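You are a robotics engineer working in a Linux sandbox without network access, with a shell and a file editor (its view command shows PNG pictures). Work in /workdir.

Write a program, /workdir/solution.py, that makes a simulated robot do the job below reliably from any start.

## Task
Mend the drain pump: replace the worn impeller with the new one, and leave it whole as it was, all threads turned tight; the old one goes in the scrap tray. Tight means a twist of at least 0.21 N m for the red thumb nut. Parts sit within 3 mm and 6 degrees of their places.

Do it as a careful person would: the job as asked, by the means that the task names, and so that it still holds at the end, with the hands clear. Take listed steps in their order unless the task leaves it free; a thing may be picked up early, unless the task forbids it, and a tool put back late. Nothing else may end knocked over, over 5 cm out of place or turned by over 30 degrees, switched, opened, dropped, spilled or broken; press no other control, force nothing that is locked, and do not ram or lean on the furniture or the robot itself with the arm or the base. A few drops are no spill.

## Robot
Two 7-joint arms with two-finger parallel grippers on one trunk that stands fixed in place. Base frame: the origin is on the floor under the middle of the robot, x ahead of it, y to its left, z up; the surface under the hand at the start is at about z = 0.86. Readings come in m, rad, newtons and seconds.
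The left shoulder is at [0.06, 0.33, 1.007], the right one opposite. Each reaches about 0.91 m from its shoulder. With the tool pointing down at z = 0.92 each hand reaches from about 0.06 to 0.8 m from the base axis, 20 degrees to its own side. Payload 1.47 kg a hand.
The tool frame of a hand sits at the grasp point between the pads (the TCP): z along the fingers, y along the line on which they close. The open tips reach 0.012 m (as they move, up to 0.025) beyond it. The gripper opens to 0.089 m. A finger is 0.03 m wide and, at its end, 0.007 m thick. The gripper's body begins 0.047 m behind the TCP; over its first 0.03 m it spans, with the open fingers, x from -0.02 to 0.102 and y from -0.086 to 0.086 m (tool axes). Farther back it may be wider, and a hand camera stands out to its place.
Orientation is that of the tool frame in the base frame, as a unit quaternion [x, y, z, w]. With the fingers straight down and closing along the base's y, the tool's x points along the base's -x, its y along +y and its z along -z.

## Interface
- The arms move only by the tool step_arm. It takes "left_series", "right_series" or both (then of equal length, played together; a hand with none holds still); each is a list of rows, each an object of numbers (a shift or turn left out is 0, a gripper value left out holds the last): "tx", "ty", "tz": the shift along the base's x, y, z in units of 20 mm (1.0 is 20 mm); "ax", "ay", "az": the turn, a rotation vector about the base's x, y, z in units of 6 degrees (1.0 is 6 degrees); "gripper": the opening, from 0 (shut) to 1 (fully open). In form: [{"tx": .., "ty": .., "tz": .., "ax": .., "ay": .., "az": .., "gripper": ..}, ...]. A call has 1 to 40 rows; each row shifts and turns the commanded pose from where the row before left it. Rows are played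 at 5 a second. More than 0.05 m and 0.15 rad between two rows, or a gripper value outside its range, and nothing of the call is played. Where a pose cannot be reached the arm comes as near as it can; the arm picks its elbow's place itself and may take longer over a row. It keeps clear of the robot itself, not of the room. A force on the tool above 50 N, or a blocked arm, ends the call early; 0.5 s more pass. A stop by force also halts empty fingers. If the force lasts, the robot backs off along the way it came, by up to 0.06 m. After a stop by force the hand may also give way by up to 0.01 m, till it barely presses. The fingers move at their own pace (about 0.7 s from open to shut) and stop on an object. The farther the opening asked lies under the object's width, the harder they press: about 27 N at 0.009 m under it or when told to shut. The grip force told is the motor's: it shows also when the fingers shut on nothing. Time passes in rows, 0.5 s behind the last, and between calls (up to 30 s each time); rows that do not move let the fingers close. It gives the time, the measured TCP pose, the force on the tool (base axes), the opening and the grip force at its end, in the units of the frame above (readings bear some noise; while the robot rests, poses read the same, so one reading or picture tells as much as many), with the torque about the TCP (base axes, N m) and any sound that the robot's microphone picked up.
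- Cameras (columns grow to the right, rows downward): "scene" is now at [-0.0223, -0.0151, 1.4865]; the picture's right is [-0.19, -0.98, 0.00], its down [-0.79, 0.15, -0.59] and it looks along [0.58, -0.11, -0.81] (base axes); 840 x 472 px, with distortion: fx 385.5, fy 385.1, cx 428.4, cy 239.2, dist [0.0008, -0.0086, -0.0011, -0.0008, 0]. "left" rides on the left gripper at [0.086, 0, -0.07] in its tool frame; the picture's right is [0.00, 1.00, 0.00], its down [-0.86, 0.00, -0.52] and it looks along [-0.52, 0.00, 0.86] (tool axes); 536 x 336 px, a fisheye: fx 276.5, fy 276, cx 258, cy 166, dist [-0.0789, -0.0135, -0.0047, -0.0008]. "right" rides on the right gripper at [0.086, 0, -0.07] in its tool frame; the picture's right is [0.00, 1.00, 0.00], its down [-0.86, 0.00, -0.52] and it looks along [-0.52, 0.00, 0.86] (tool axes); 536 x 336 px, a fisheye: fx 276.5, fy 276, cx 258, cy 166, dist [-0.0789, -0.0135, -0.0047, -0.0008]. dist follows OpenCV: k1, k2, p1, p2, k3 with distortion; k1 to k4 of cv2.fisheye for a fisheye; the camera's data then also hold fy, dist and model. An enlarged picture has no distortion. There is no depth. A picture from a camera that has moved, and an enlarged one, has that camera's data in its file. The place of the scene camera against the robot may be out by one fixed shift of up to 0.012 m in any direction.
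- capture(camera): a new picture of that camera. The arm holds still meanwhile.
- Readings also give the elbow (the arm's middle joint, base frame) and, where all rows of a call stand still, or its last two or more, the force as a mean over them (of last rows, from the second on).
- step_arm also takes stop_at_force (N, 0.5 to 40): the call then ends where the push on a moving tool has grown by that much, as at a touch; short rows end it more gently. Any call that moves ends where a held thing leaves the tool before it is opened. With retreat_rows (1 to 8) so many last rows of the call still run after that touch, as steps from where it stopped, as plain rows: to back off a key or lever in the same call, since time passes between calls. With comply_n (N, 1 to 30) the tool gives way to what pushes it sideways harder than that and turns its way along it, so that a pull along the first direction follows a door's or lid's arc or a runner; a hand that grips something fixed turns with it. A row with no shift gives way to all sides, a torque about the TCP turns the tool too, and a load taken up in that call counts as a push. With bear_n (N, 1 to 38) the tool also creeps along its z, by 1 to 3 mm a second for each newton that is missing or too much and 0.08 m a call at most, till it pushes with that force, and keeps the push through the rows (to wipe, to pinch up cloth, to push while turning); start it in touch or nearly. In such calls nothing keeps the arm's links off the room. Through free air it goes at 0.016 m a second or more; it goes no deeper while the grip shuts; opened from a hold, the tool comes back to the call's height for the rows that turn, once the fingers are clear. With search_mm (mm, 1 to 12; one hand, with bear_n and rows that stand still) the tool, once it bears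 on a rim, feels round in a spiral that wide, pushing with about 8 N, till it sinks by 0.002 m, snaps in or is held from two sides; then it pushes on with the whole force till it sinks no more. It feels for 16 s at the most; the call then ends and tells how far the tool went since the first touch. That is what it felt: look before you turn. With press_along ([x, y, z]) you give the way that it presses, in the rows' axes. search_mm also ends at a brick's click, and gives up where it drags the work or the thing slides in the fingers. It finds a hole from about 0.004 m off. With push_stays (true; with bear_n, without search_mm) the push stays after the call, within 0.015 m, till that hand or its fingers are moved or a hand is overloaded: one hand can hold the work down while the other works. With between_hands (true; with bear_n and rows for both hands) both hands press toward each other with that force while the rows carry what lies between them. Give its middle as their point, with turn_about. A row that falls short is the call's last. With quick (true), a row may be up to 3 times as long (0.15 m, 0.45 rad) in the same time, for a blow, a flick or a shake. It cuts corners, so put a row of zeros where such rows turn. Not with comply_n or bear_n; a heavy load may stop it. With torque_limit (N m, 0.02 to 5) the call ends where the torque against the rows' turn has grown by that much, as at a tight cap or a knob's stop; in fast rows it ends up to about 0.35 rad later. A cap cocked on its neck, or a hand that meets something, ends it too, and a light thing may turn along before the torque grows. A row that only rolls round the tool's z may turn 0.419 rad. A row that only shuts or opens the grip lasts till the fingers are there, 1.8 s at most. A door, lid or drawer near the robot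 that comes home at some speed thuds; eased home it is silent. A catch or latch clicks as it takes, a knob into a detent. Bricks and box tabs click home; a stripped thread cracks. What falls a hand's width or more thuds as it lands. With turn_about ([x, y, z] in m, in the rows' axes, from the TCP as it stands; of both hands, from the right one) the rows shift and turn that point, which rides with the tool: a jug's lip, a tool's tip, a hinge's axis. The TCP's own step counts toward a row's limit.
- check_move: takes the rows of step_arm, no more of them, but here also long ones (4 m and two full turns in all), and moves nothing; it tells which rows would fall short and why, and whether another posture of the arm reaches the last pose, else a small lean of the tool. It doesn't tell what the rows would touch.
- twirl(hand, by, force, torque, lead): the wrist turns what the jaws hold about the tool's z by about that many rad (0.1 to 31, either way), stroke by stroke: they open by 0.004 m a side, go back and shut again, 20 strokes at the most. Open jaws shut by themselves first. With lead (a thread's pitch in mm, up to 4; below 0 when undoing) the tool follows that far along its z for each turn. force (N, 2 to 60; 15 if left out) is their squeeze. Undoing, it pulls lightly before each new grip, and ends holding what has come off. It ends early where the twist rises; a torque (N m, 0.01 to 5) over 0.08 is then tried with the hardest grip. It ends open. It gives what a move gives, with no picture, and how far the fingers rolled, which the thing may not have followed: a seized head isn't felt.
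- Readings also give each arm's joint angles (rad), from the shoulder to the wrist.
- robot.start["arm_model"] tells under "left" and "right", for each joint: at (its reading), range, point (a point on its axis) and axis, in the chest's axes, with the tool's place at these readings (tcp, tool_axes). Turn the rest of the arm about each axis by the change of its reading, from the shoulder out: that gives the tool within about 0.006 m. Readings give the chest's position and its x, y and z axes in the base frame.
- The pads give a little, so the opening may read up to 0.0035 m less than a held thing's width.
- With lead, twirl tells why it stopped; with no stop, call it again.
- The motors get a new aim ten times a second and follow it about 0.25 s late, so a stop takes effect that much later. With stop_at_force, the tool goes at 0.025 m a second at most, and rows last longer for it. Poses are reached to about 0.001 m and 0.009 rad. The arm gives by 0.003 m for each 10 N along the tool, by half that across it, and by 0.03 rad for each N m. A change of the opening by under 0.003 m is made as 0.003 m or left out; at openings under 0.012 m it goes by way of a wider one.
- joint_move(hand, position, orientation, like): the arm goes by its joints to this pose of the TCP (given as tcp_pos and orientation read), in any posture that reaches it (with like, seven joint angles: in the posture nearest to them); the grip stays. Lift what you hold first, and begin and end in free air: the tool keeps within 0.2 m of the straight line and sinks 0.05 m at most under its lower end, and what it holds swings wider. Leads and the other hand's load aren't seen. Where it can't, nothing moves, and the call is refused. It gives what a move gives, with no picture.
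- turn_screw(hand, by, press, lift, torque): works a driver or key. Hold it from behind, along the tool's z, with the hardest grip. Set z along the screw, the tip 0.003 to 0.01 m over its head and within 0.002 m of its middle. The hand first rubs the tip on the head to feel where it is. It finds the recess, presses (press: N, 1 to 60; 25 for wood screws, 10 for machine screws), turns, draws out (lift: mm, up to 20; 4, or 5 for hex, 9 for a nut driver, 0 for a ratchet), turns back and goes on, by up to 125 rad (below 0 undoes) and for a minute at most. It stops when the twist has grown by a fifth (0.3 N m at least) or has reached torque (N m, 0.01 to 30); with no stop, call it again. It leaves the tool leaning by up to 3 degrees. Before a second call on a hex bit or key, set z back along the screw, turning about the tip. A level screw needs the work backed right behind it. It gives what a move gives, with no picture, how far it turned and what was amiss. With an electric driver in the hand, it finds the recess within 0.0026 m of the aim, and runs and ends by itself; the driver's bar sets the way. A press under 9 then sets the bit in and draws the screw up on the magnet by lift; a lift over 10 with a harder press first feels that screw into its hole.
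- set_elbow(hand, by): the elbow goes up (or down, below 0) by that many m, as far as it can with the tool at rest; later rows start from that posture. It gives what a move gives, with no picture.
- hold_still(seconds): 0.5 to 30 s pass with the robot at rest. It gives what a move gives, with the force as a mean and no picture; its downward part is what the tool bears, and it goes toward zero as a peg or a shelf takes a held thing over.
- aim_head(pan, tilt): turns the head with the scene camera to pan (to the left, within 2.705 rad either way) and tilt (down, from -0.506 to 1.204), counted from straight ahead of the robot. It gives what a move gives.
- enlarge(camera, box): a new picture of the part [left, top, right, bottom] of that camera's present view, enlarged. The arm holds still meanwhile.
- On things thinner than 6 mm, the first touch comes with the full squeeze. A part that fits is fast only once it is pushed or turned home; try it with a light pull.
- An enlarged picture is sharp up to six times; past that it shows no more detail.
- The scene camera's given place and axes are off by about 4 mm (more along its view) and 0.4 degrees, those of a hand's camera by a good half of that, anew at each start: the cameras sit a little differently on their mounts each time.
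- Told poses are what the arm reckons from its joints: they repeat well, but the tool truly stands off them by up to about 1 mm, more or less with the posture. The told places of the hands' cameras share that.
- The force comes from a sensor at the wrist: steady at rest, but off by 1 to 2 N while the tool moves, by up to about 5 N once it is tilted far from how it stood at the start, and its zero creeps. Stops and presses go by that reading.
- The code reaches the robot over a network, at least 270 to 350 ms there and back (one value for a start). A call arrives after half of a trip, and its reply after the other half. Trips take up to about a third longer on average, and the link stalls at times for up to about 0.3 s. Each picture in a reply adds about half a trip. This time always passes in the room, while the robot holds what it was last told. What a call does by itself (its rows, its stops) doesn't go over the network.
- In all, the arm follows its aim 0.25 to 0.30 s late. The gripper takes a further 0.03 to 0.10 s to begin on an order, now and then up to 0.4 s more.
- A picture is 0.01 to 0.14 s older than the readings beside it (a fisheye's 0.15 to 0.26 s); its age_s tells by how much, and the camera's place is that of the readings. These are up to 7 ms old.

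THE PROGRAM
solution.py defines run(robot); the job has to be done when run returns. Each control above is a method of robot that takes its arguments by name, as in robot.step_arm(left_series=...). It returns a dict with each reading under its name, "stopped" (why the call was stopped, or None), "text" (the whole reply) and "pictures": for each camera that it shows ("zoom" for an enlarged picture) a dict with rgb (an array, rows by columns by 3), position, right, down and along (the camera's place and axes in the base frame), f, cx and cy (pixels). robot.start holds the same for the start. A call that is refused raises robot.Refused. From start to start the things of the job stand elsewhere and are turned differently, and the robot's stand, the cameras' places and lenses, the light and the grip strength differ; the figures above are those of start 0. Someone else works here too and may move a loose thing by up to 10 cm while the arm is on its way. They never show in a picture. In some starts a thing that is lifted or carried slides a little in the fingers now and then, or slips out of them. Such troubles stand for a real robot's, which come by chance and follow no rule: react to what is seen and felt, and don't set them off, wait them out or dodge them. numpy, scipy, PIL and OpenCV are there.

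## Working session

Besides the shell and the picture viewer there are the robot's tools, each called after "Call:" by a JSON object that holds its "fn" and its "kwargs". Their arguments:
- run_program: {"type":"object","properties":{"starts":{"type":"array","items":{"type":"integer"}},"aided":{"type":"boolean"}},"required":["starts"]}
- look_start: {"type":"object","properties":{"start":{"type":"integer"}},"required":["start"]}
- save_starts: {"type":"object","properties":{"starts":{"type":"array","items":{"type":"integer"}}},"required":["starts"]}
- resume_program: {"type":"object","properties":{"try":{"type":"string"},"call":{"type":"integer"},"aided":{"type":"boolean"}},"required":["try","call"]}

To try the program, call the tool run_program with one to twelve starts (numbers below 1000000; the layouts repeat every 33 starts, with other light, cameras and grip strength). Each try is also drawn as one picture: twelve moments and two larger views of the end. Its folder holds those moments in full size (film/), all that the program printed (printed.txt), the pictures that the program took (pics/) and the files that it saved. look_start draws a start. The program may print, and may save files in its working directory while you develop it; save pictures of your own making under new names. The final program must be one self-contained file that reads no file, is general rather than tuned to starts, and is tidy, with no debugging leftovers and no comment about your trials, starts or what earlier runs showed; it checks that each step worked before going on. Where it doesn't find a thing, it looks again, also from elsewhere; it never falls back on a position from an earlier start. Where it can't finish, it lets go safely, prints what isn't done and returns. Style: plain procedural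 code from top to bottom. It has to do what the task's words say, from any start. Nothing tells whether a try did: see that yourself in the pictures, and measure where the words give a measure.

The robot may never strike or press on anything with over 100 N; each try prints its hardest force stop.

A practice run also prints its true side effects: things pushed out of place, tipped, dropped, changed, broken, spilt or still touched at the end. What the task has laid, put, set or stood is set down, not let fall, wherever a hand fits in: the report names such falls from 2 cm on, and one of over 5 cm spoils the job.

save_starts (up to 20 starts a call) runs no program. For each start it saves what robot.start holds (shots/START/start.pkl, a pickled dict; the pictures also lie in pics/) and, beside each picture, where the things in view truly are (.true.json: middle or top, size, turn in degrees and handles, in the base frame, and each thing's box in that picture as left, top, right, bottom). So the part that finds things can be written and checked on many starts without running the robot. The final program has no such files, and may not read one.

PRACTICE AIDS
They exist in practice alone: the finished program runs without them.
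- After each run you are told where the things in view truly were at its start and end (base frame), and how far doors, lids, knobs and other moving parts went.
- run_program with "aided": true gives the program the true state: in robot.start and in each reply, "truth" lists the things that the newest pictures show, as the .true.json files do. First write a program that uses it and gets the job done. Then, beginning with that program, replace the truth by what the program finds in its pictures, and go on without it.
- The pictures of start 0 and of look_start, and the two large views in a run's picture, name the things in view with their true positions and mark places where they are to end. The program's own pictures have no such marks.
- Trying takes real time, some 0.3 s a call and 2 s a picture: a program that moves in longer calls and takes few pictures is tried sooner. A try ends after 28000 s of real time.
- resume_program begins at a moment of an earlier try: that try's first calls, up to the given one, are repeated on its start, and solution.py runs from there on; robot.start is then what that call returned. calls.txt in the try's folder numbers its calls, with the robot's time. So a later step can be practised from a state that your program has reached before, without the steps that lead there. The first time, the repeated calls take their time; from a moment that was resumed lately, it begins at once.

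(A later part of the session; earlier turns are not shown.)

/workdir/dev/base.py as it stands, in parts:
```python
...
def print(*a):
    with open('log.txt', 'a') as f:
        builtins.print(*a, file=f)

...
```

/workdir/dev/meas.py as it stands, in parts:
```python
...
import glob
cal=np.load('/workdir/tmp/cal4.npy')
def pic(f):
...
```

View /workdir/tmp/a.png

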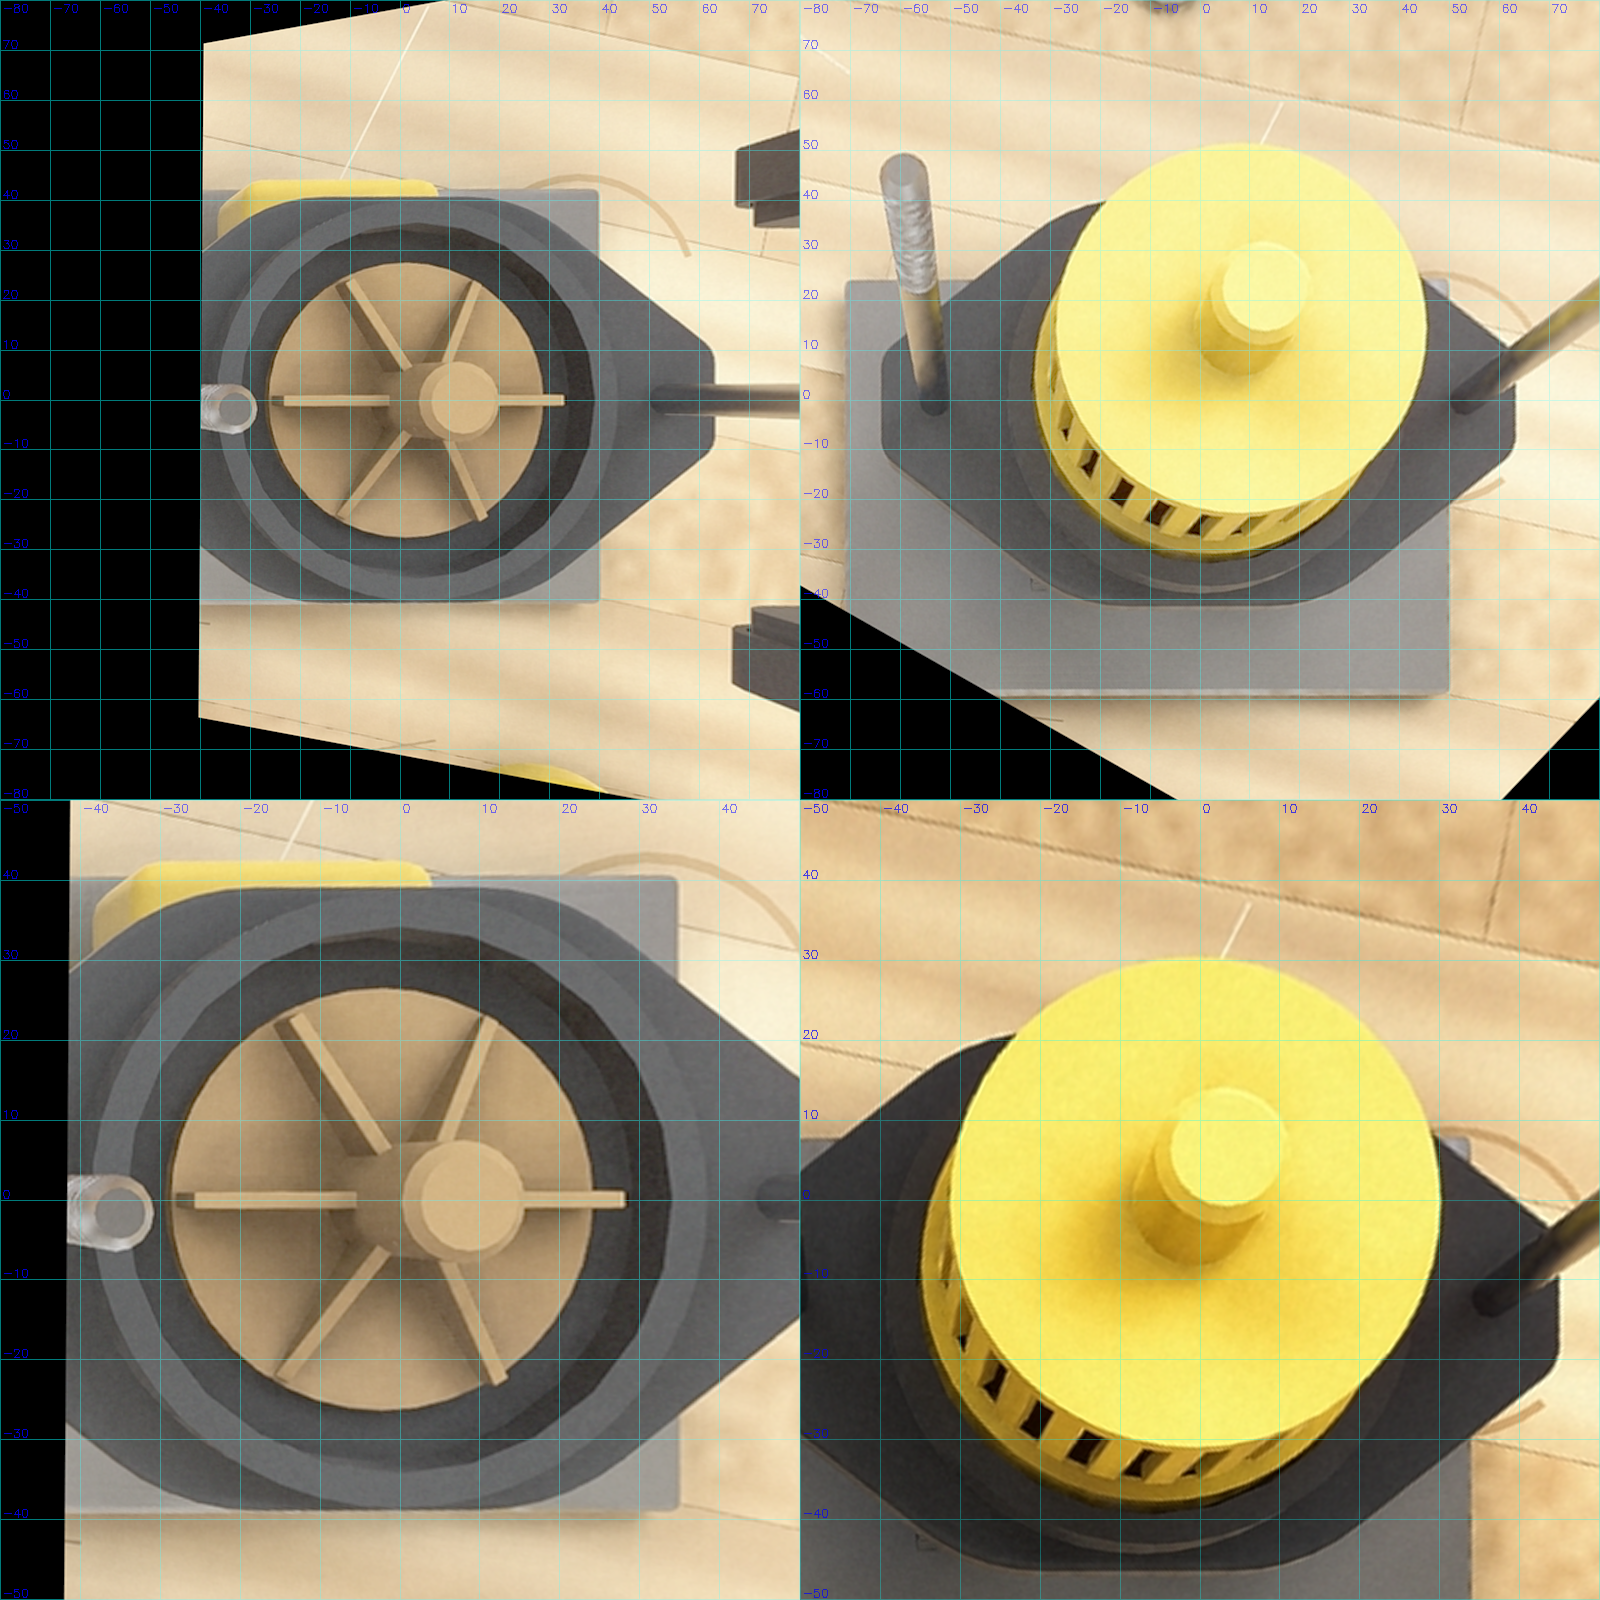

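```bash
cd /workdir; cat > dev/p1_geo.py <<'E'
import math

import cv2
import numpy as np
from scipy import ndimage
from scipy.optimize import least_squares
from scipy.spatial.transform import Rotation

TABLE = 0.86


# ---------------------------------------------------------------- geometry

def frame(position, turn=(0, 0, 0)):
    """A 4 x 4 pose from a position and a rotation vector."""
    pose = np.eye(4)
    pose[:3, :3] = Rotation.from_rotvec(turn).as_matrix()
    pose[:3, 3] = position
    return pose


def upright(xy, z, yaw=0.0):
    return frame([xy[0], xy[1], z], [0, 0, yaw])


def apply(pose, points):
    return np.asarray(points, float) @ pose[:3, :3].T + pose[:3, 3]


def wrap(angle, period=2 * math.pi):
    return (angle + period / 2) % period - period / 2


def heading(angle):
    return np.array([math.cos(angle), math.sin(angle)])


def yaw_of(pose):
    return math.atan2(pose[1, 0], pose[0, 0])


def tilt_of(pose):
    return math.acos(min(1.0, abs(pose[2, 2])))


def project(view, points):
    """Pixels of base-frame points in a picture."""
    local = (np.asarray(points, float) - view['pose'][:3, 3]) @ view['pose'][:3, :3]
    x, y, z = local[..., 0], local[..., 1], np.maximum(local[..., 2], 1e-3)
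    k = view.get('dist')
    if view.get('model') == 'fisheye':
        r = np.hypot(x, y) + 1e-12
        t = np.arctan2(r, local[..., 2])
        scale = t * (1 + k[0] * t ** 2 + k[1] * t ** 4 + k[2] * t ** 6 + k[3] * t ** 8) / r
    elif k is not None:
        r2 = np.minimum((x * x + y * y) / (z * z), 2.5)
        scale = (1 + k[0] * r2 + k[1] * r2 ** 2) / z
    else:
        scale = 1 / z
    return np.stack([view['f'] * x * scale + view['cx'],
                     view.get('fy', view['f']) * y * scale + view['cy']], -1)


def sample(image, pixels):
    pixels = np.asarray(pixels, np.float32)
    flat = pixels.reshape(-1, 2)
    spare = -len(flat) % 1024
    grid = np.concatenate([flat, np.zeros((spare, 2), np.float32)]).reshape(-1, 1024, 2)
    values = cv2.remap(image, grid, None, cv2.INTER_LINEAR, borderMode=cv2.BORDER_REPLICATE)
    return values.reshape(-1, *image.shape[2:])[:len(flat)].reshape(*pixels.shape[:-1], *image.shape[2:])


def in_picture(view, pixels, margin=3):
    rows, columns = view['rgb'].shape[:2]
    return ((pixels > margin) & (pixels < [columns - margin, rows - margin])).all(-1)


def make_view(picture):
    """A picture with its camera's pose and a smoothed copy that lifts the shadows."""
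    view = dict(picture)
    axes = np.array([picture['right'], picture['down'], picture['along']], float).T
    view['pose'] = frame(picture['position'], Rotation.from_matrix(axes).as_rotvec())
    view['told'] = view['pose']
    view['soft'] = cv2.GaussianBlur(np.sqrt(picture['rgb'].astype(np.float32) + 12), (0, 0), 0.8)
    view['blockers'] = []
    return view
E
cat > dev/p2_models.py <<'E'


# ---------------------------------------------------------------- shapes of the parts
# A shape is a list of upright convex prisms. Figures are in mm, from the middle of its foot.

def circle(radius, x=0.0):
    angles = np.linspace(0, 2 * math.pi, max(16, int(3 * radius)), endpoint=False)
    return np.stack([x + radius * np.cos(angles), radius * np.sin(angles)], 1)


def polygon(corners, spacing=3.0):
    corners = np.array(corners, float)
    pieces = []
    for a, b in zip(corners, np.roll(corners, -1, 0)):
        count = max(1, round(np.linalg.norm(b - a) / spacing))
        pieces.append(a + np.outer(np.arange(count) / count, b - a))
    return np.concatenate(pieces)


def mirrored(quarter):
    """The outline that has these corners in each of its four quarters."""
    half = list(quarter) + [(-x, y) for x, y in reversed(quarter)]
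    return polygon(half + [(-x, -y) for x, y in half])


def box(x0, x1, y0, y1):
    return np.array([(x1, y0), (x1, y1), (x0, y1), (x0, y0)], float)


def prism(outline, low, top, edges='top foot sides', solid=True):
    return dict(outline=outline / 1000, low=low / 1000, top=top / 1000, edges=edges, solid=solid)


def rim(outline, z):
    return prism(outline, z, z, 'top', False)


def raised(shape, z, x=0.0):
    return [dict(p, outline=p['outline'] + [x, 0], low=p['low'] + z, top=p['top'] + z) for p in shape]


def vane(angle):
    c, s = heading(angle)
    return polygon(box(9, 25, -D['vane_w'], D['vane_w']), 2.0) @ np.array([[c, s], [-s, c]])


D = dict(fl_x=64, fl_y0=9, fl_x1=32, fl_y1=35, fl_y=40.6, vane_w=1., vane_z=12, nut_r=13.9, nut_h=3.1, nut_z=16,
         cov_r=38.5, cov_z0=44, cov_z1=49, cov_hole=3.6, in_r=12.5, in_z=71, in_ro=12.6, in_ri=10.4, in_top=76,
         st_r0=33.5, st_z0=6, st_r=30.7, st_z1=32, st_z2=34, st_k=8, st_kz=44.5, st_kt=6.5, st_top=46,
         im_r=27, im_z=3, im_h=7, im_hz=24.5, im_ht=5.7, im_top=26,
         pl_x=80, pl_y=55, pl_z=5, m_z0=64, m_z1=70, w_ro=38.5, w_ri=34, w_z=78, sh_r=3, sh_t=2, sh_z=85, stud_r=2.9, stud_t=2, stud_z=148, stud=53)


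def shapes():
    FLANGE = mirrored([(D['fl_x'], D['fl_y0']), (D['fl_x1'], D['fl_y1']), (25, D['fl_y'] - 1.6), (17, D['fl_y'])])
    NUT = [prism(circle(D['nut_r']), 0, D['nut_z'], 'top foot'), rim(circle(D['nut_h']), D['nut_z'])]
    COVER = [prism(circle(D['cov_r']), 0, D['cov_z0'], 'foot'), prism(box(-11, 11, -61, -30), 12, 34, ''),
             prism(FLANGE, D['cov_z0'], D['cov_z1'], 'top'), rim(circle(D['cov_hole'], D['stud']), D['cov_z1']), rim(circle(D['cov_hole'], -D['stud']), D['cov_z1']),
             prism(circle(D['in_r']), D['cov_z1'], D['in_top'], ''), rim(circle(D['in_ro']), D['in_top']), rim(circle(D['in_ri']), D['in_top'])]
    STRAINER = [prism(circle(D['st_r0']), 0, D['st_z0'], 'foot'), prism(circle(D['st_r']), D['st_z0'], D['st_z2'], 'top'),
                prism(circle(D['st_k']), D['st_z2'], D['st_kz'], 'sides'), rim(circle(D['st_kt']), D['st_top'])]
    IMPELLER = [prism(circle(D['im_r']), 0, D['im_z'], 'top foot'), prism(circle(D['im_h']), D['im_z'], D['im_hz'], 'top'), rim(circle(D['im_ht']), D['im_top'])]
    VANES = [rim(vane(k * math.pi / 3), D['vane_z']) for k in range(6)]
    MOTOR = [prism(mirrored([(D['pl_x'], D['pl_y'])]), 0, D['pl_z'], 'top'), prism(box(-24, 24, -24, 52), 5, 58, ''),
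             prism(FLANGE, D['m_z0'], D['m_z1'], 'top'), rim(circle(D['w_ro']), D['w_z']), rim(circle(D['w_ri']), D['w_z']),
             rim(circle(D['sh_t']), D['sh_z']),
             prism(circle(D['stud_r'], D['stud']), 70, D['stud_z'] - 1, 'sides'), rim(circle(D['stud_t'], D['stud']), D['stud_z']),
             prism(circle(D['stud_r'], -D['stud']), 70, D['stud_z'] - 1, 'sides'), rim(circle(D['stud_t'], -D['stud']), D['stud_z'])]
    return dict(nut=NUT, cover=COVER, strainer=STRAINER, impeller=IMPELLER, vanes=VANES, motor=MOTOR)


def fingers(gap):
    """The two fingers in the tool frame, a little oversize."""
    shape = []
    for side in (1, -1):
        for thick, low, top in ((9, -25, 26), (17, -25, 12), (45, -60, -12)):
            near, far = side * (gap * 500 - 0.8), side * (gap * 500 + thick)
            shape.append(prism(box(-16, 16, min(near, far), max(near, far)), low, top, ''))
    return shape
E
cat > dev/p3_fit.py <<'E'


# ---------------------------------------------------------------- fitting shapes to pictures

def hidden(points, eye, shape, pose):
    """Which points the solid prisms of a shape hide from the eye."""
    inverse = np.linalg.inv(pose)
    start = apply(inverse, points)
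    ray = apply(inverse, eye) - start
    result = np.zeros(len(start), bool)
    for p in shape:
        if not p['solid']:
            continue
        side = np.roll(p['outline'], -1, 0) - p['outline']
        normals = np.stack([side[:, 1], -side[:, 0]], 1) / np.linalg.norm(side, axis=1)[:, None]
        limits = np.append((normals * p['outline']).sum(1), [p['top'], -p['low']]) - 1.5e-4
        normals = np.vstack([np.pad(normals, ((0, 0), (0, 1))), [[0, 0, 1], [0, 0, -1]]])
        rate = ray @ normals.T
        reach = (limits - start @ normals.T) / np.where(abs(rate) < 1e-9, 1e-9, rate)
        enter = np.where(rate < -1e-9, reach, 0).max(1)
        leave = np.where(rate > -1e-9, reach, 1).min(1)
        result |= enter < leave
    return result


def visible_edges(view, shape, pose):
    """Points on the edges that a view shows, and the edges' directions, in the shape's frame."""
    eye = view['pose'][:3, 3]
    local_eye = apply(np.linalg.inv(pose), eye)
    points, directions = [], []
    for p in shape:
        along = np.roll(p['outline'], -1, 0) - np.roll(p['outline'], 1, 0)
        along = np.pad(along / np.linalg.norm(along, axis=1)[:, None], ((0, 0), (0, 1)))
        sight = local_eye[:2] - p['outline']
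        facing = (along[:, 1] * sight[:, 0] - along[:, 0] * sight[:, 1]) / (local_eye[2] - p['low'])
        if 'top' in p['edges']:
            points.append(np.pad(p['outline'], ((0, 0), (0, 1)), constant_values=p['top']))
            directions.append(along)
        if 'foot' in p['edges']:
            points.append(np.pad(p['outline'], ((0, 0), (0, 1)), constant_values=p['low'])[facing > 0])
            directions.append(along[facing > 0])
        if 'sides' in p['edges']:
            middle = p['outline'].mean(0)
            radius = np.linalg.norm(p['outline'][0] - middle)
            offset = local_eye[:2] - middle
            distance = np.linalg.norm(offset)
            if distance > radius + 0.15 * (local_eye[2] - p['top']):
                heights = np.arange(p['top'] - 0.001, p['low'] + 0.001, -0.002)
                for sign in (1, -1):
                    corner = middle + radius * heading(math.atan2(offset[1], offset[0]) + sign * math.acos(radius / distance))
                    points.append(np.array([[*corner, z] for z in heights]))
                    directions.append(np.tile([0, 0, 1.0], (len(heights), 1)))
    points, directions = np.concatenate(points), np.concatenate(directions)
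    placed = apply(pose, points)
    seen = in_picture(view, project(view, placed))
    for blocker, place in [(shape, pose)] + view['blockers']:
        seen &= ~hidden(placed, eye, blocker, place)
    return points[seen], directions[seen]


def find_edges(view, shape, pose, width):
    """For each visible edge point, the picture's edge that lies within a width (m) across it."""
    points, directions = visible_edges(view, shape, pose)
    if len(points) < 8:
        return None
    placed = apply(pose, points)
    pixels = project(view, placed)
    along = project(view, apply(pose, points + 1e-4 * directions)) - pixels
    along /= np.linalg.norm(along, axis=1)[:, None] + 1e-12
    across = along[:, ::-1] * [1, -1]
    scale = view['f'] / np.linalg.norm(placed - view['pose'][:3, 3], axis=1).mean()
    reach = max(2.0, width * scale)
    steps = np.arange(-math.ceil(reach + 1), math.ceil(reach + 1) + 0.1, 0.5)
    line = pixels[:, None] + steps[:, None] * across[:, None]
    profile = sum(sample(view['soft'], line + k * along[:, None]) for k in (-2, -1, 0, 1, 2)) / 5
    strength = np.linalg.norm(profile[:, 2:] - profile[:, :-2], axis=2)
    left, middle, right = strength[:, :-2], strength[:, 1:-1], strength[:, 2:]
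    steps = steps[2:-2]
    merit = np.where((middle >= left) & (middle > right), np.sqrt(middle), 0) * np.exp(-(steps / reach) ** 2)
    best = (np.arange(len(points)), merit.argmax(1))
    bend = np.maximum(2 * middle[best] - left[best] - right[best], 1e-6)
    shift = steps[best[1]] + np.clip(0.25 * (right[best] - left[best]) / bend, -0.5, 0.5)
    weight = np.clip((merit[best] > 0) * middle[best] / 0.3 - 0.25, 0, 1)
    return dict(view=view, points=points, across=across, found=pixels + shift[:, None] * across,
                weight=weight, scale=scale)


def misfit(edges, pose, view=None):
    """How far, in mm, the shape's edges lie from those found."""
    pixels = project(view or edges['view'], apply(pose, edges['points']))
    return ((pixels - edges['found']) * edges['across']).sum(1) / edges['scale'] * 1000


def soften(errors, tolerance):
    """Errors rescaled so that large ones count for little."""
    return np.sign(errors) * tolerance * np.sqrt(np.log1p((errors / tolerance) ** 2))


def moved(pose, change):
    return pose @ frame(change[:3], change[3:6])


def fit_pose(view, shape, pose, spread, widths=(0.003, 0.002, 0.001, 0.0006), pivot=0.0):
    """The pose near the given one that puts the shape on the picture's edges, and the share that fits.

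    spread holds how far each of the six freedoms may be off; turns are about the height pivot.
    """
    spread = np.array(spread, float)
    up, down = frame([0, 0, pivot]), frame([0, 0, -pivot])
    change = np.zeros(6)
    for width in widths:
        edges = find_edges(view, shape, moved(pose @ up, change) @ down, width)
        if edges is None:
            return pose, 0.0
        gain = edges['weight'] * math.sqrt(40 / len(edges['weight'])) / 0.2

        def errors(c):
            return np.append(gain * soften(misfit(edges, moved(pose @ up, c) @ down), width * 300), c / spread)

        change = least_squares(errors, change, x_scale=np.minimum(spread, 0.01), max_nfev=12).x
    pose = moved(pose @ up, change) @ down
    return pose, float(((abs(misfit(edges, pose)) < 0.45) & (edges['weight'] > 0.2)).mean())
E
cat > dev/vt.py <<'E'
import json,glob,sys
for f in ('p1_geo','p2_models','p3_fit'): exec(open(f'/workdir/dev/{f}.py').read())
cal4=np.load('/workdir/tmp/cal4.npy')[:6]
CAM=np.eye(4); CAM[:3,3]=[.086,0,-.07]; a_=math.atan2(.516,.857); CAM[:3,:3]=np.array([[0,1,0],[-math.cos(a_),0,-math.sin(a_)],[-math.sin(a_),0,math.cos(a_)]]).T
def load(path,cal=None,gap=.089):
    p=json.load(open(path+'.json')); p['rgb']=cv2.imread(path+'.png')[...,::-1].copy()
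    v=make_view(p); v['tool']=v['told']@np.linalg.inv(CAM)
    if cal is not None: v['pose']=moved(v['told'],cal)
    v['blockers']=[(fingers(gap),v['tool'])]; v['name']=path[-30:]
    return v
def pic(f,gap=.089):
    r,n=f.split('/'); return load(glob.glob(f'/workdir/runs/{r}_start*/pics/{n}_*.png')[0][:-4],cal4,gap)
def draw(v,shape,pose,k=1.5,txt=''):
    im=cv2.resize(v['rgb'][...,::-1],None,fx=k,fy=k,interpolation=cv2.INTER_CUBIC)
    e=find_edges(v,shape,pose,.0006)
    if e is not None:
        m=misfit(e,pose); uv=project(v,apply(pose,e['points']))
        for q,r,w in zip(uv,m,e['weight']):
            cv2.circle(im,tuple(int(x) for x in np.round(((q+.5)*k-.5)*16)),20,(0,200,0) if abs(r)<.45 and w>.2 else (255,0,255),-1,cv2.LINE_AA,4)
    cv2.putText(im,txt,(3,16),0,.55,(255,255,0),2)
    n=int(536*k); c=np.zeros((n,n,3),np.uint8); c[:im.shape[0],:im.shape[1]]=im[:n,:n]; return c
def mont(ims,cols,out='/workdir/tmp/a.png'):
    ims=list(ims)
    while len(ims)%cols: ims.append(np.zeros_like(ims[0]))
    cv2.imwrite(out,np.vstack([np.hstack(ims[i:i+cols]) for i in range(0,len(ims),cols)]))
E
cat > dev/m3.py <<'E'
from vt import *
import time
S=shapes()
whole=S['motor']+raised(S['cover'],.078)+raised(S['nut'],.127,.053)+raised(S['nut'],.127,-.053)
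P=upright((.3856,-.1788),.86,math.radians(-77.5))
ims=[]
for f,sh,gap in (('016/004',whole,.089),('016/015',whole,.089),('007/137',S['motor']+raised(S['cover'],.078),.05),('008/162',S['motor']+raised(S['strainer'],.07),.05),('009/182',S['motor']+raised(S['impeller']+S['vanes'],.07),.045),('011/248',S['motor']+raised(S['impeller'],.07),.045)):
    v=pic(f,gap); t=time.time(); p,q=fit_pose(v,sh,P,[.01,.01,.001,.003,.003,.1],pivot=.1)
    print(f,np.round(p[:3,3],4),round(math.degrees(yaw_of(p)),2),round(math.degrees(tilt_of(p)),2),q,time.time()-t); ims.append(draw(v,sh,p,1.25,f))
mont(ims,3)
E
cd dev; python3 m3.py
```

```text
016/004 [ 0.3853 -0.1789  0.8603] -77.33 0.06 0.7471264367816092 0.09061837196350098
016/015 [ 0.3852 -0.1783  0.8606] -77.24 0.03 0.7760869565217391 0.07561540603637695
007/137 [ 0.3858 -0.1789  0.8607] -77.84 0.18 0.7853403141361257 0.06700921058654785
008/162 [ 0.3854 -0.1788  0.8598] -77.61 0.07 0.7716150081566069 0.06729722023010254
009/182 [ 0.3856 -0.1786  0.8601] -77.45 0.02 0.871191135734072 0.07526254653930664
011/248 [ 0.3853 -0.1785  0.8599] -77.61 0.03 0.9142857142857143 0.06015372276306152
```

View /workdir/tmp/a.png

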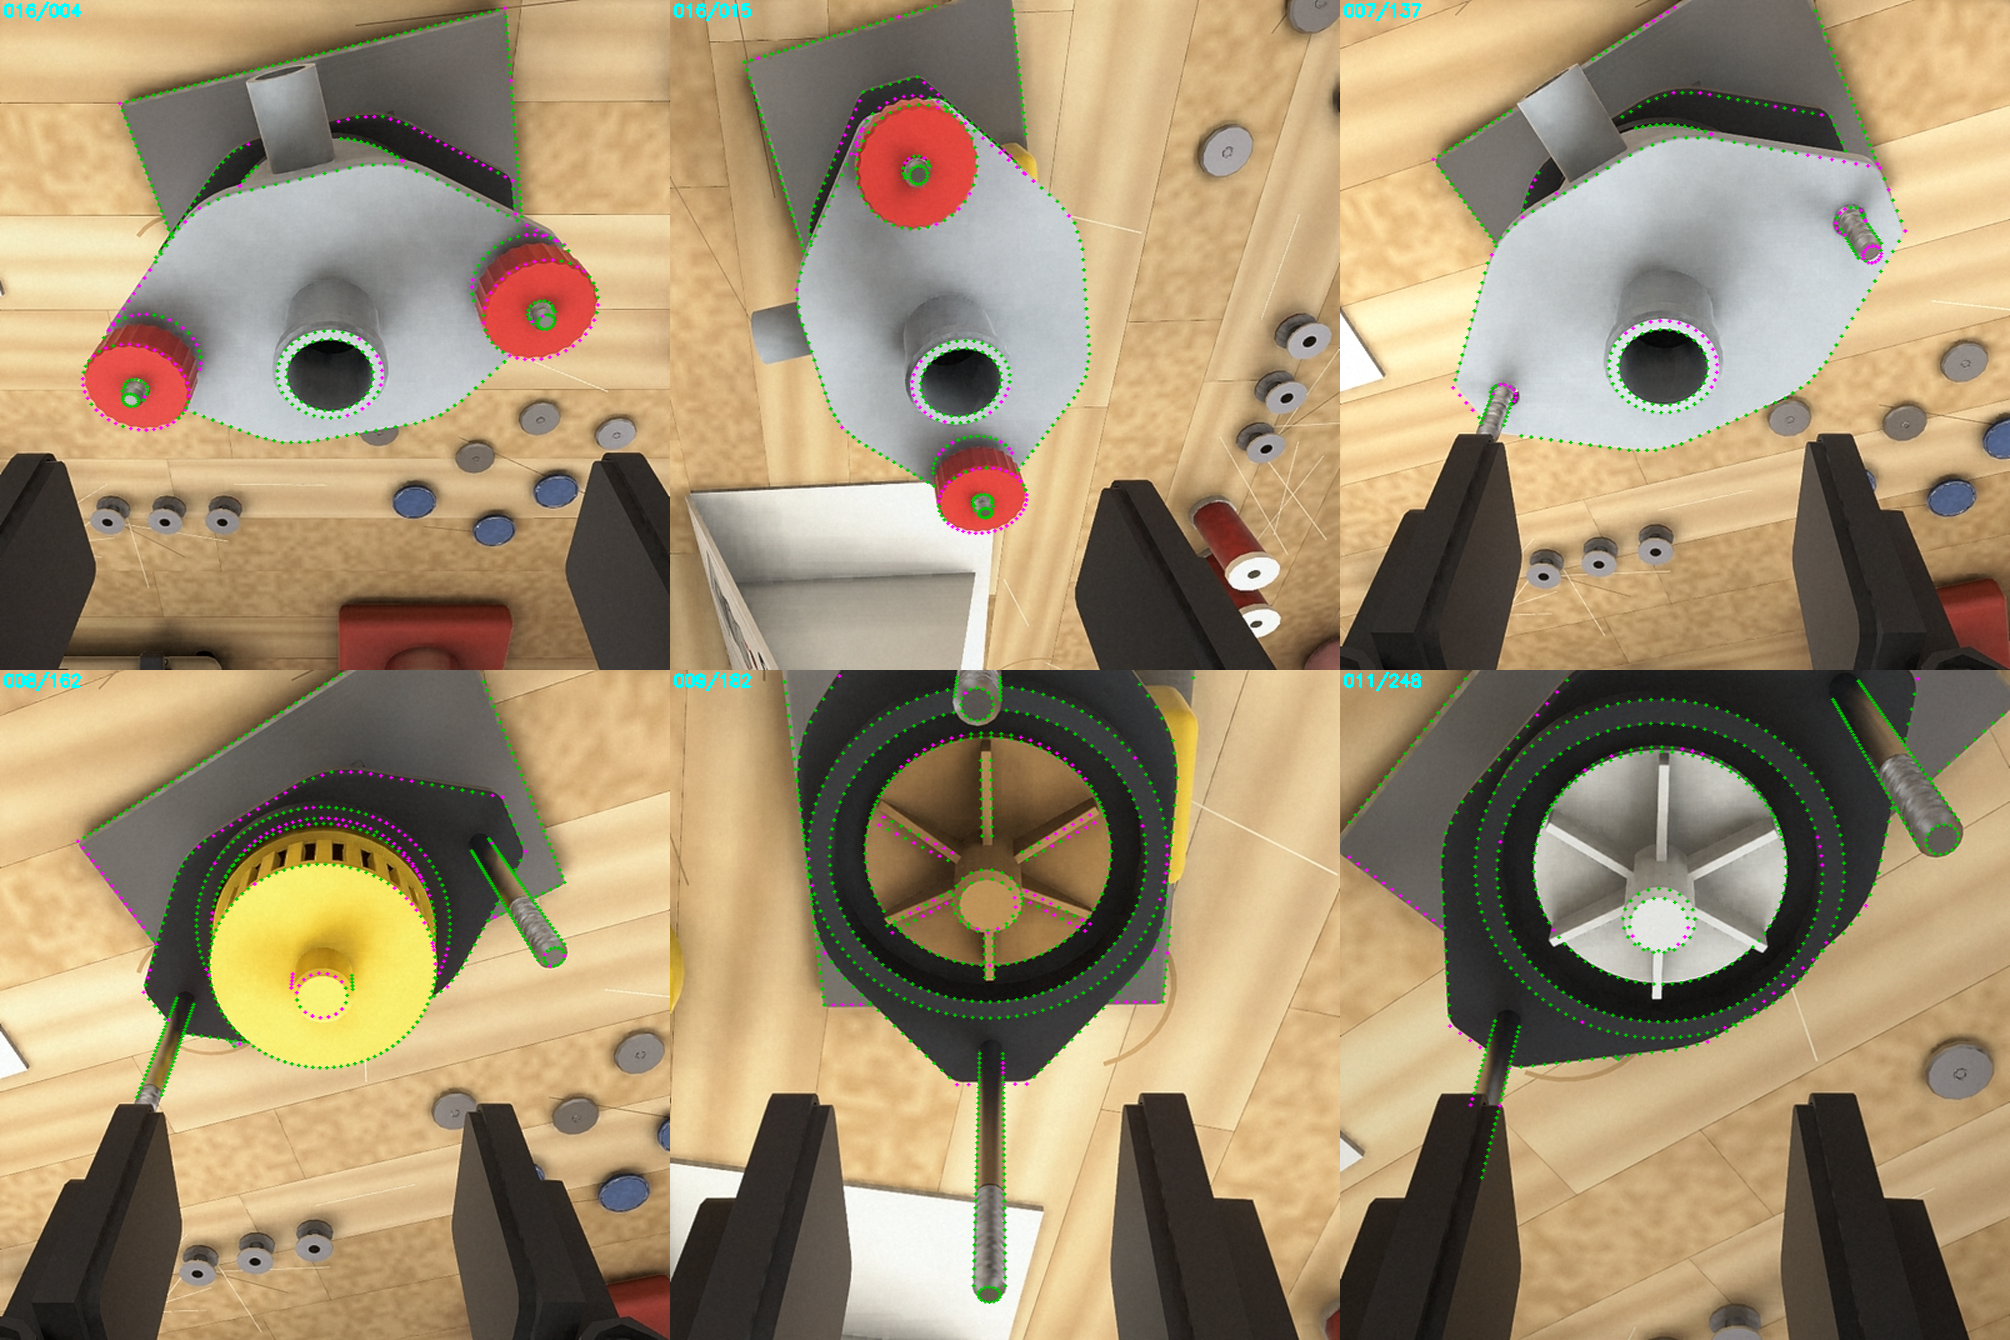

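```bash
cd /workdir/dev; python3 - <<'E'
from vt import *
import pickle
np.set_printoptions(precision=4,suppress=True,linewidth=160)
s=pickle.load(open('../shots/0/start.pkl','rb'))
print([k for k in s]); print(s['right_orientation'],s['right_tcp_pos'],s['right_joint angles'])
print({k:v for k,v in s['pictures']['right'].items() if k!='rgb'})
print({k:v for k,v in s['pictures']['scene'].items() if k!='rgb'})
print([j['range'] for j in s['arm_model']['right']['joints']] if 'joints' in s['arm_model']['right'] else s['arm_model']['right'])
for i in range(33):
    s=pickle.load(open(f'../shots/{i}/start.pkl','rb'))
    o=[]
    for h in ('left','right'):
        T=frame(s[h+'_tcp_pos'],Rotation.from_quat(s[h+'_orientation']).as_rotvec())
        M=np.linalg.inv(T)@make_view(s['pictures'][h])['pose']
        o.append(f"{np.round(T[:3,3],2)} {math.degrees(yaw_of(T)):.0f} j7 {s[h+'_joint angles'][6]} M{M[:3,3]} {M[:3,2]} f{s['pictures'][h]['f']:.0f}")
    print(i,*o)
E
```

```text
['stopped', 'text', 'time', 'left_tcp_pos', 'left_orientation', 'left_contact_force', 'left_ft_torque', 'left_finger_gap', 'left_grasp_force', 'left_joint angles', 'left_elbow', 'right_tcp_pos', 'right_orientation', 'right_contact_force', 'right_ft_torque', 'right_finger_gap', 'right_grasp_force', 'right_joint angles', 'right_elbow', 'chest position', 'chest axes', 'head pan, tilt', 'pictures', 'arm_model']
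[0.0, 1.0, 0.0, 0.0] [0.3228, -0.3923, 1.217] [-1.162, -0.679, 0.464, 1.784, 0.309, 1.965, 2.473]
{'position': array([ 0.2381, -0.3921,  1.2888]), 'right': array([-0.0011,  1.    ,  0.0005]), 'down': array([0.8565, 0.0005, 0.5162]), 'along': array([ 0.5162,  0.0009, -0.8565]), 'f': 276.5, 'cx': 258.0, 'cy': 166.0, 'fy': 276.0, 'dist': array([-0.0789, -0.0135, -0.0047, -0.0008]), 'model': 'fisheye', 'age_s': 0.163}
{'position': array([-0.0223, -0.0151,  1.4865]), 'right': array([-0.186 , -0.9825,  0.    ]), 'down': array([-0.793 ,  0.1501, -0.5905]), 'along': array([ 0.5802, -0.1098, -0.807 ]), 'f': 385.5, 'cx': 428.4, 'cy': 239.2, 'fy': 385.1, 'dist': array([ 0.0008, -0.0086, -0.0011, -0.0008,  0.    ]), 'model': 'radial', 'age_s': 0.014}
{'at': [-1.16152, -0.67963, 0.46356, 1.78442, 0.30927, 1.96576, 2.47243], 'range': [[-3.05433, 3.05433], [-2.02458, 2.05949], [-3.05433, 3.05433], [-0.05236, 3.15905], [-3.05433, 3.05433], [-1.65806, 3.10669], [-3.05433, 3.05433]], 'point': [[0.06, -0.33, 0.0], [0.06, -0.33, 0.0], [-0.0133, -0.1611, 0.2279], [0.0228, -0.1852, 0.2574], [0.2633, -0.3451, 0.4572], [0.2633, -0.3451, 0.4572], [0.3229, -0.3922, 0.3602]], 'axis': [[0.0, 0.0, 1.0], [0.9174, 0.3979, 0.0], [-0.2501, 0.5766, 0.7779], [0.6822, 0.675, -0.281], [0.7245, -0.5722, 0.3844], [0.6198, 0.7848, 0.0], [-0.0004, 0.0002, -1.0]], 'slides': [False, False, False, False, False, False, False], 'tcp': [0.3228, -0.3922, 0.2104], 'tool_axes': [[-1.0, -0.0007, 0.0004], [-0.0007, 1.0, 0.0002], [-0.0004, 0.0002, -1.0]]}
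0 [ 0.32 -0.02  1.23] 180 j7 -2.213 M[ 0.0859  0.0006 -0.0702] [-0.5159  0.0002  0.8567] f276 [ 0.32 -0.39  1.22] 180 j7 2.473 M[ 0.0847  0.0002 -0.0718] [-0.5162  0.0009  0.8565] f276
1 [0.36 0.16 1.26] 180 j7 -2.454 M[ 0.0863  0.0007 -0.0701] [-0.5162  0.0017  0.8565] f276 [ 0.36 -0.15  1.23] 180 j7 -2.477 M[ 0.085  -0.0001 -0.0712] [-0.5154  0.0024  0.8569] f276
2 [0.37 0.14 1.16] -180 j7 -2.393 M[ 0.0859  0.0008 -0.07  ] [-0.516   0.0007  0.8566] f276 [ 0.33 -0.2   1.2 ] 180 j7 -2.393 M[ 0.0848  0.0002 -0.0715] [-0.5155 -0.0012  0.8569] f276
3 [0.38 0.11 1.24] 180 j7 -2.519 M[ 0.0862  0.0006 -0.0699] [-0.5183 -0.0013  0.8552] f276 [ 0.32 -0.23  1.21] 180 j7 -2.606 M[ 0.0849  0.0001 -0.0714] [-0.5165 -0.0015  0.8563] f276
4 [0.39 0.06 1.18] 180 j7 -2.456 M[ 0.0861  0.0007 -0.0699] [-0.5171 -0.0001  0.8559] f276 [ 0.31 -0.23  1.24] -180 j7 -2.417 M[ 0.0848  0.0004 -0.0714] [-0.5175 -0.0016  0.8557] f276
5 [0.36 0.17 1.17] -180 j7 -2.436 M[ 0.086   0.001  -0.0697] [-0.5186  0.0001  0.855 ] f276 [ 0.34 -0.19  1.19] -180 j7 -2.393 M[ 0.0848  0.0002 -0.0713] [-0.5188 -0.0002  0.8549] f276
6 [0.37 0.13 1.19] 180 j7 -2.433 M[ 0.086   0.0006 -0.07  ] [-0.518   0.      0.8554] f276 [ 0.37 -0.14  1.16] 180 j7 -2.449 M[ 0.0849  0.0001 -0.0712] [-0.5172 -0.0002  0.8558] f276
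7 [0.36 0.16 1.16] -180 j7 -2.513 M[ 0.0862  0.0009 -0.0697] [-0.5184  0.0006  0.8551] f276 [ 0.33 -0.2   1.23] -180 j7 -2.414 M[ 0.0849  0.0002 -0.0711] [-0.5186 -0.0002  0.855 ] f276
8 [0.38 0.09 1.22] -180 j7 -2.51 M[ 0.0862  0.0009 -0.0701] [-0.5178  0.0008  0.8555] f276 [ 0.33 -0.2   1.23] 180 j7 -2.365 M[ 0.0848  0.0001 -0.0715] [-0.5178  0.0015  0.8555] f276
9 [0.35 0.17 1.21] 180 j7 -2.388 M[ 0.0862  0.0007 -0.0698] [-0.5173  0.0005  0.8558] f276 [ 0.38 -0.1   1.21] 180 j7 -2.498 M[ 0.0847  0.0002 -0.071 ] [-0.5179  0.0002  0.8554] f276
10 [0.37 0.12 1.21] -180 j7 -2.494 M[ 0.0862  0.0013 -0.07  ] [-0.5178  0.0001  0.8555] f276 [ 0.32 -0.22  1.17] 180 j7 -2.372 M[ 0.0846 -0.0002 -0.0715] [-0.5181  0.001   0.8553] f276
11 [0.34 0.19 1.16] 180 j7 -2.531 M[ 0.0861  0.0009 -0.0701] [-0.5162 -0.0009  0.8564] f276 [ 0.36 -0.14  1.16] -180 j7 -2.463 M[ 0.0845  0.0004 -0.0715] [-0.5161 -0.002   0.8565] f276
12 [0.38 0.1  1.22] -180 j7 -2.501 M[ 0.0861  0.0009 -0.07  ] [-0.5169 -0.0009  0.856 ] f276 [ 0.33 -0.21  1.2 ] 180 j7 -2.414 M[ 0.0848 -0.0001 -0.0716] [-0.5175 -0.0006  0.8557] f276
13 [0.34 0.2  1.23] 180 j7 -2.454 M[ 0.0861  0.0007 -0.0704] [-0.5172 -0.002   0.8559] f276 [ 0.31 -0.1   1.25] 180 j7 -2.391 M[ 0.0849  0.     -0.0716] [-0.5176 -0.002   0.8556] f276
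14 [0.31 0.06 1.27] -180 j7 -2.34 M[ 0.0862  0.0007 -0.0702] [-0.5158 -0.0008  0.8567] f276 [ 0.31 -0.24  1.18] -180 j7 -2.389 M[ 0.0847  0.0002 -0.0714] [-0.5165 -0.0021  0.8563] f276
15 [0.37 0.12 1.24] -180 j7 -2.522 M[ 0.0862  0.0007 -0.0701] [-0.5168  0.0003  0.8561] f276 [ 0.36 -0.15  1.19] 180 j7 -2.44 M[ 0.0846  0.0003 -0.0716] [-0.5159 -0.0005  0.8567] f276
16 [0.38 0.1  1.22] 180 j7 -2.506 M[ 0.0861  0.0006 -0.0699] [-0.5179  0.0007  0.8554] f276 [ 0.34 -0.2   1.19] 180 j7 -2.382 M[ 0.0847  0.     -0.0713] [-0.5181  0.0012  0.8553] f276
17 [0.33 0.21 1.27] 180 j7 -2.564 M[ 0.0863  0.0005 -0.0699] [-0.5172  0.0015  0.8559] f276 [ 0.37 -0.12  1.23] -180 j7 -2.496 M[ 0.0848 -0.     -0.0713] [-0.5167  0.0018  0.8561] f276
18 [0.36 0.16 1.21] -180 j7 -2.423 M[ 0.0859  0.001  -0.07  ] [-0.5156 -0.0016  0.8568] f276 [ 0.36 -0.15  1.16] 180 j7 -2.447 M[ 0.0849  0.0002 -0.0714] [-0.5157 -0.002   0.8568] f276
19 [0.35 0.17 1.18] -180 j7 -2.534 M[ 0.0862  0.0006 -0.0699] [-0.5171 -0.001   0.8559] f276 [ 0.36 -0.15  1.24] 180 j7 -2.463 M[ 0.0848  0.     -0.0715] [-0.5167 -0.0008  0.8562] f276
20 [0.31 0.08 1.24] 180 j7 -2.377 M[ 0.086   0.0007 -0.0703] [-0.5166 -0.0001  0.8562] f276 [ 0.36 -0.15  1.21] 180 j7 -2.431 M[ 0.0849  0.0001 -0.0711] [-0.5177 -0.0003  0.8556] f276
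21 [0.39 0.06 1.23] 180 j7 -2.459 M[ 0.086   0.0005 -0.07  ] [-0.5163 -0.001   0.8564] f276 [ 0.31 -0.24  1.19] -180 j7 -2.389 M[ 0.0851  0.0004 -0.0717] [-0.5159 -0.0016  0.8567] f276
22 [0.32 0.03 1.14] -180 j7 -2.311 M[ 0.086   0.0009 -0.0699] [-0.5179 -0.001   0.8555] f276 [ 0.4  -0.44  1.17] 180 j7 2.522 M[ 0.0848  0.     -0.0715] [-0.5177  0.0005  0.8555] f276
23 [0.32 0.02 1.25] 180 j7 -2.269 M[ 0.0861  0.0005 -0.0702] [-0.5175  0.0003  0.8557] f276 [ 0.42 -0.47  1.19] -180 j7 2.473 M[ 0.0849  0.0001 -0.0711] [-0.5184 -0.0011  0.8551] f276
24 [0.36 0.16 1.26] 180 j7 -2.512 M[ 0.0858  0.0005 -0.07  ] [-0.5165 -0.0006  0.8563] f276 [ 0.37 -0.13  1.18] -180 j7 -2.463 M[ 0.0847  0.0002 -0.0714] [-0.5161 -0.0016  0.8565] f276
25 [0.36 0.16 1.26] 180 j7 -2.466 M[ 0.0859  0.0006 -0.0701] [-0.5172  0.0022  0.8559] f276 [ 0.36 -0.15  1.19] -180 j7 -2.41 M[ 0.0849 -0.     -0.0712] [-0.518   0.0013  0.8554] f276
26 [0.39 0.01 1.17] 180 j7 -2.377 M[ 0.0862  0.0005 -0.07  ] [-0.5184 -0.0002  0.8551] f276 [ 0.39 -0.38  1.17] 180 j7 2.564 M[ 0.0847  0.0004 -0.0714] [-0.5175 -0.0009  0.8557] f276
27 [0.38 0.08 1.17] -180 j7 -2.492 M[ 0.0862  0.0008 -0.0702] [-0.5175 -0.0005  0.8557] f276 [ 0.32 -0.22  1.19] -180 j7 -2.384 M[ 0.0849 -0.     -0.0712] [-0.5176 -0.      0.8556] f276
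28 [0.31 0.08 1.26] -180 j7 -2.417 M[ 0.0861  0.0007 -0.0701] [-0.5157 -0.0002  0.8568] f276 [ 0.33 -0.2   1.17] -180 j7 -2.379 M[ 0.0848  0.0002 -0.0713] [-0.516  -0.001   0.8566] f276
29 [0.36 0.17 1.17] 180 j7 -2.377 M[ 0.0862  0.0006 -0.07  ] [-0.5178 -0.0009  0.8555] f276 [ 0.34 -0.19  1.22] 180 j7 -2.44 M[ 0.0849  0.     -0.0716] [-0.517   0.0003  0.856 ] f276
30 [ 0.39 -0.01  1.17] 180 j7 -2.339 M[ 0.0861  0.0005 -0.0702] [-0.5171 -0.0002  0.8559] f276 [ 0.3  -0.26  1.22] -180 j7 -2.407 M[ 0.0846  0.0001 -0.0716] [-0.5163 -0.0001  0.8564] f276
31 [0.35 0.17 1.17] 180 j7 -2.449 M[ 0.0862  0.0009 -0.0699] [-0.5174 -0.0011  0.8557] f276 [ 0.3  -0.1   1.25] -180 j7 -2.398 M[ 0.0847  0.0002 -0.0713] [-0.5181 -0.0016  0.8553] f276
32 [0.32 0.03 1.14] -180 j7 -2.29 M[ 0.086   0.001  -0.0701] [-0.5174 -0.0012  0.8557] f276 [ 0.3  -0.25  1.21] 180 j7 -2.388 M[ 0.0847  0.0001 -0.0715] [-0.5171  0.0009  0.8559] f276
```

```bash
cd /workdir; cat > dev/e2.py <<'E'

import pickle, time
FLIP = np.diag([1.0, -1, -1, 1])
SHOULDER = {'left': np.array([0.06, 0.33, 1.007]), 'right': np.array([0.06, -0.33, 1.007])}
def log(*a):
    with open('log.txt', 'a') as f: print(*a, file=f)
def tool(job, hand):
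    r = job['now']
    return frame(r[hand + '_tcp_pos'], Rotation.from_quat(r[hand + '_orientation']).as_rotvec())
def bearing(hand, xy):
    return math.atan2(xy[1] - SHOULDER[hand][1], xy[0] - SHOULDER[hand][0])
def hand_yaw(job, hand):
    T = tool(job, hand)
    guess = bearing(hand, T[:2, 3]) + job['now'][hand + '_joint angles'][6] * (1 if hand == 'left' else -1)
    return guess + wrap(yaw_of(T) - guess)
def move(job, hand, p, yaw, gap=None):
    T = tool(job, hand); d = np.array(p) - T[:3, 3]; a = yaw - hand_yaw(job, hand)
    n = max(1, math.ceil(np.linalg.norm(d) / .04), math.ceil(abs(a) / .145))
    row = dict(tx=d[0] / n / .02, ty=d[1] / n / .02, tz=d[2] / n / .02, az=math.degrees(a) / n / 6)
    if gap: row['gripper'] = gap / .089
    rows = [{k: float(v) for k, v in row.items()}] * n + [{'tx': 0.}]
    job['now'] = r = job['robot'].step_arm(**{hand + '_series': rows})
    T = tool(job, hand)
    log(hand, 'err', np.round((T[:3, 3] - p) * 1000, 1), round(hand_yaw(job, hand) - yaw, 4), 'z', np.round(T[:2, 2], 4), 'tau', round(yaw - bearing(hand, p), 2), 'j7', r[hand + '_joint angles'][6], 'elbow', r[hand + '_elbow'], r['time'], r['stopped'])
def zoom(job, hand, X, size):
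    v = dict(job['lens'], pose=tool(job, hand) @ job['mount'])
    u, w = project(v, X); h = v['f'] * size / 2 / np.linalg.norm(X - v['pose'][:3, 3])
    r = job['robot'].enlarge(camera=hand, box=[int(max(0, u - h)), int(max(0, w - h)), int(min(536, u + h)), int(min(336, w + h))])
    z = make_view(r['pictures']['zoom']); M = np.linalg.inv(tool(job, hand)) @ z['told']
    log('   M', np.round(M[:3, 3] * 1000, 1), np.round(M[:3, 2], 4), np.round(M[:3, 0], 4))
def run(robot):
    t0 = time.time()
    job = dict(robot=robot, now=robot.start)
    v = make_view(robot.start['pictures']['right']); job['lens'] = v; job['mount'] = np.linalg.inv(tool(job, 'right')) @ v['told']
    move(job, 'left', [.25, .5, 1.25], hand_yaw(job, 'left'))
    y = hand_yaw(job, 'right')
    move(job, 'right', [.27, -.52, 1.27], math.copysign(1.5, y) - .7)
    r = robot.capture(camera='scene')
    robot.enlarge(camera='scene', box=[190, 60, 690, 400])
    m = [t for t in r['truth'] if 'motor' in t['name']][0]; c = np.array(m['centre'][:2]); b = bearing('right', c)
    u = heading(b)
    move(job, 'right', [*(c - .1 * u + [0, .03]), 1.19], b + 1.0, .05)
    for tau, back, z in ((1.9, .02, 1.07), (1.0, .04, 1.06), (0, .02, 1.07), (-1.0, .04, 1.06))[::1]:
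        yaw = b + tau
        move(job, 'right', [*(c - back * heading(yaw)), z], yaw)
        zoom(job, 'right', np.array([*c, .98]), .16)
    log('wall', t0, time.time())
E
cat dev/p1_geo.py dev/e2.py > solution.py
```

```text
(no output)
```

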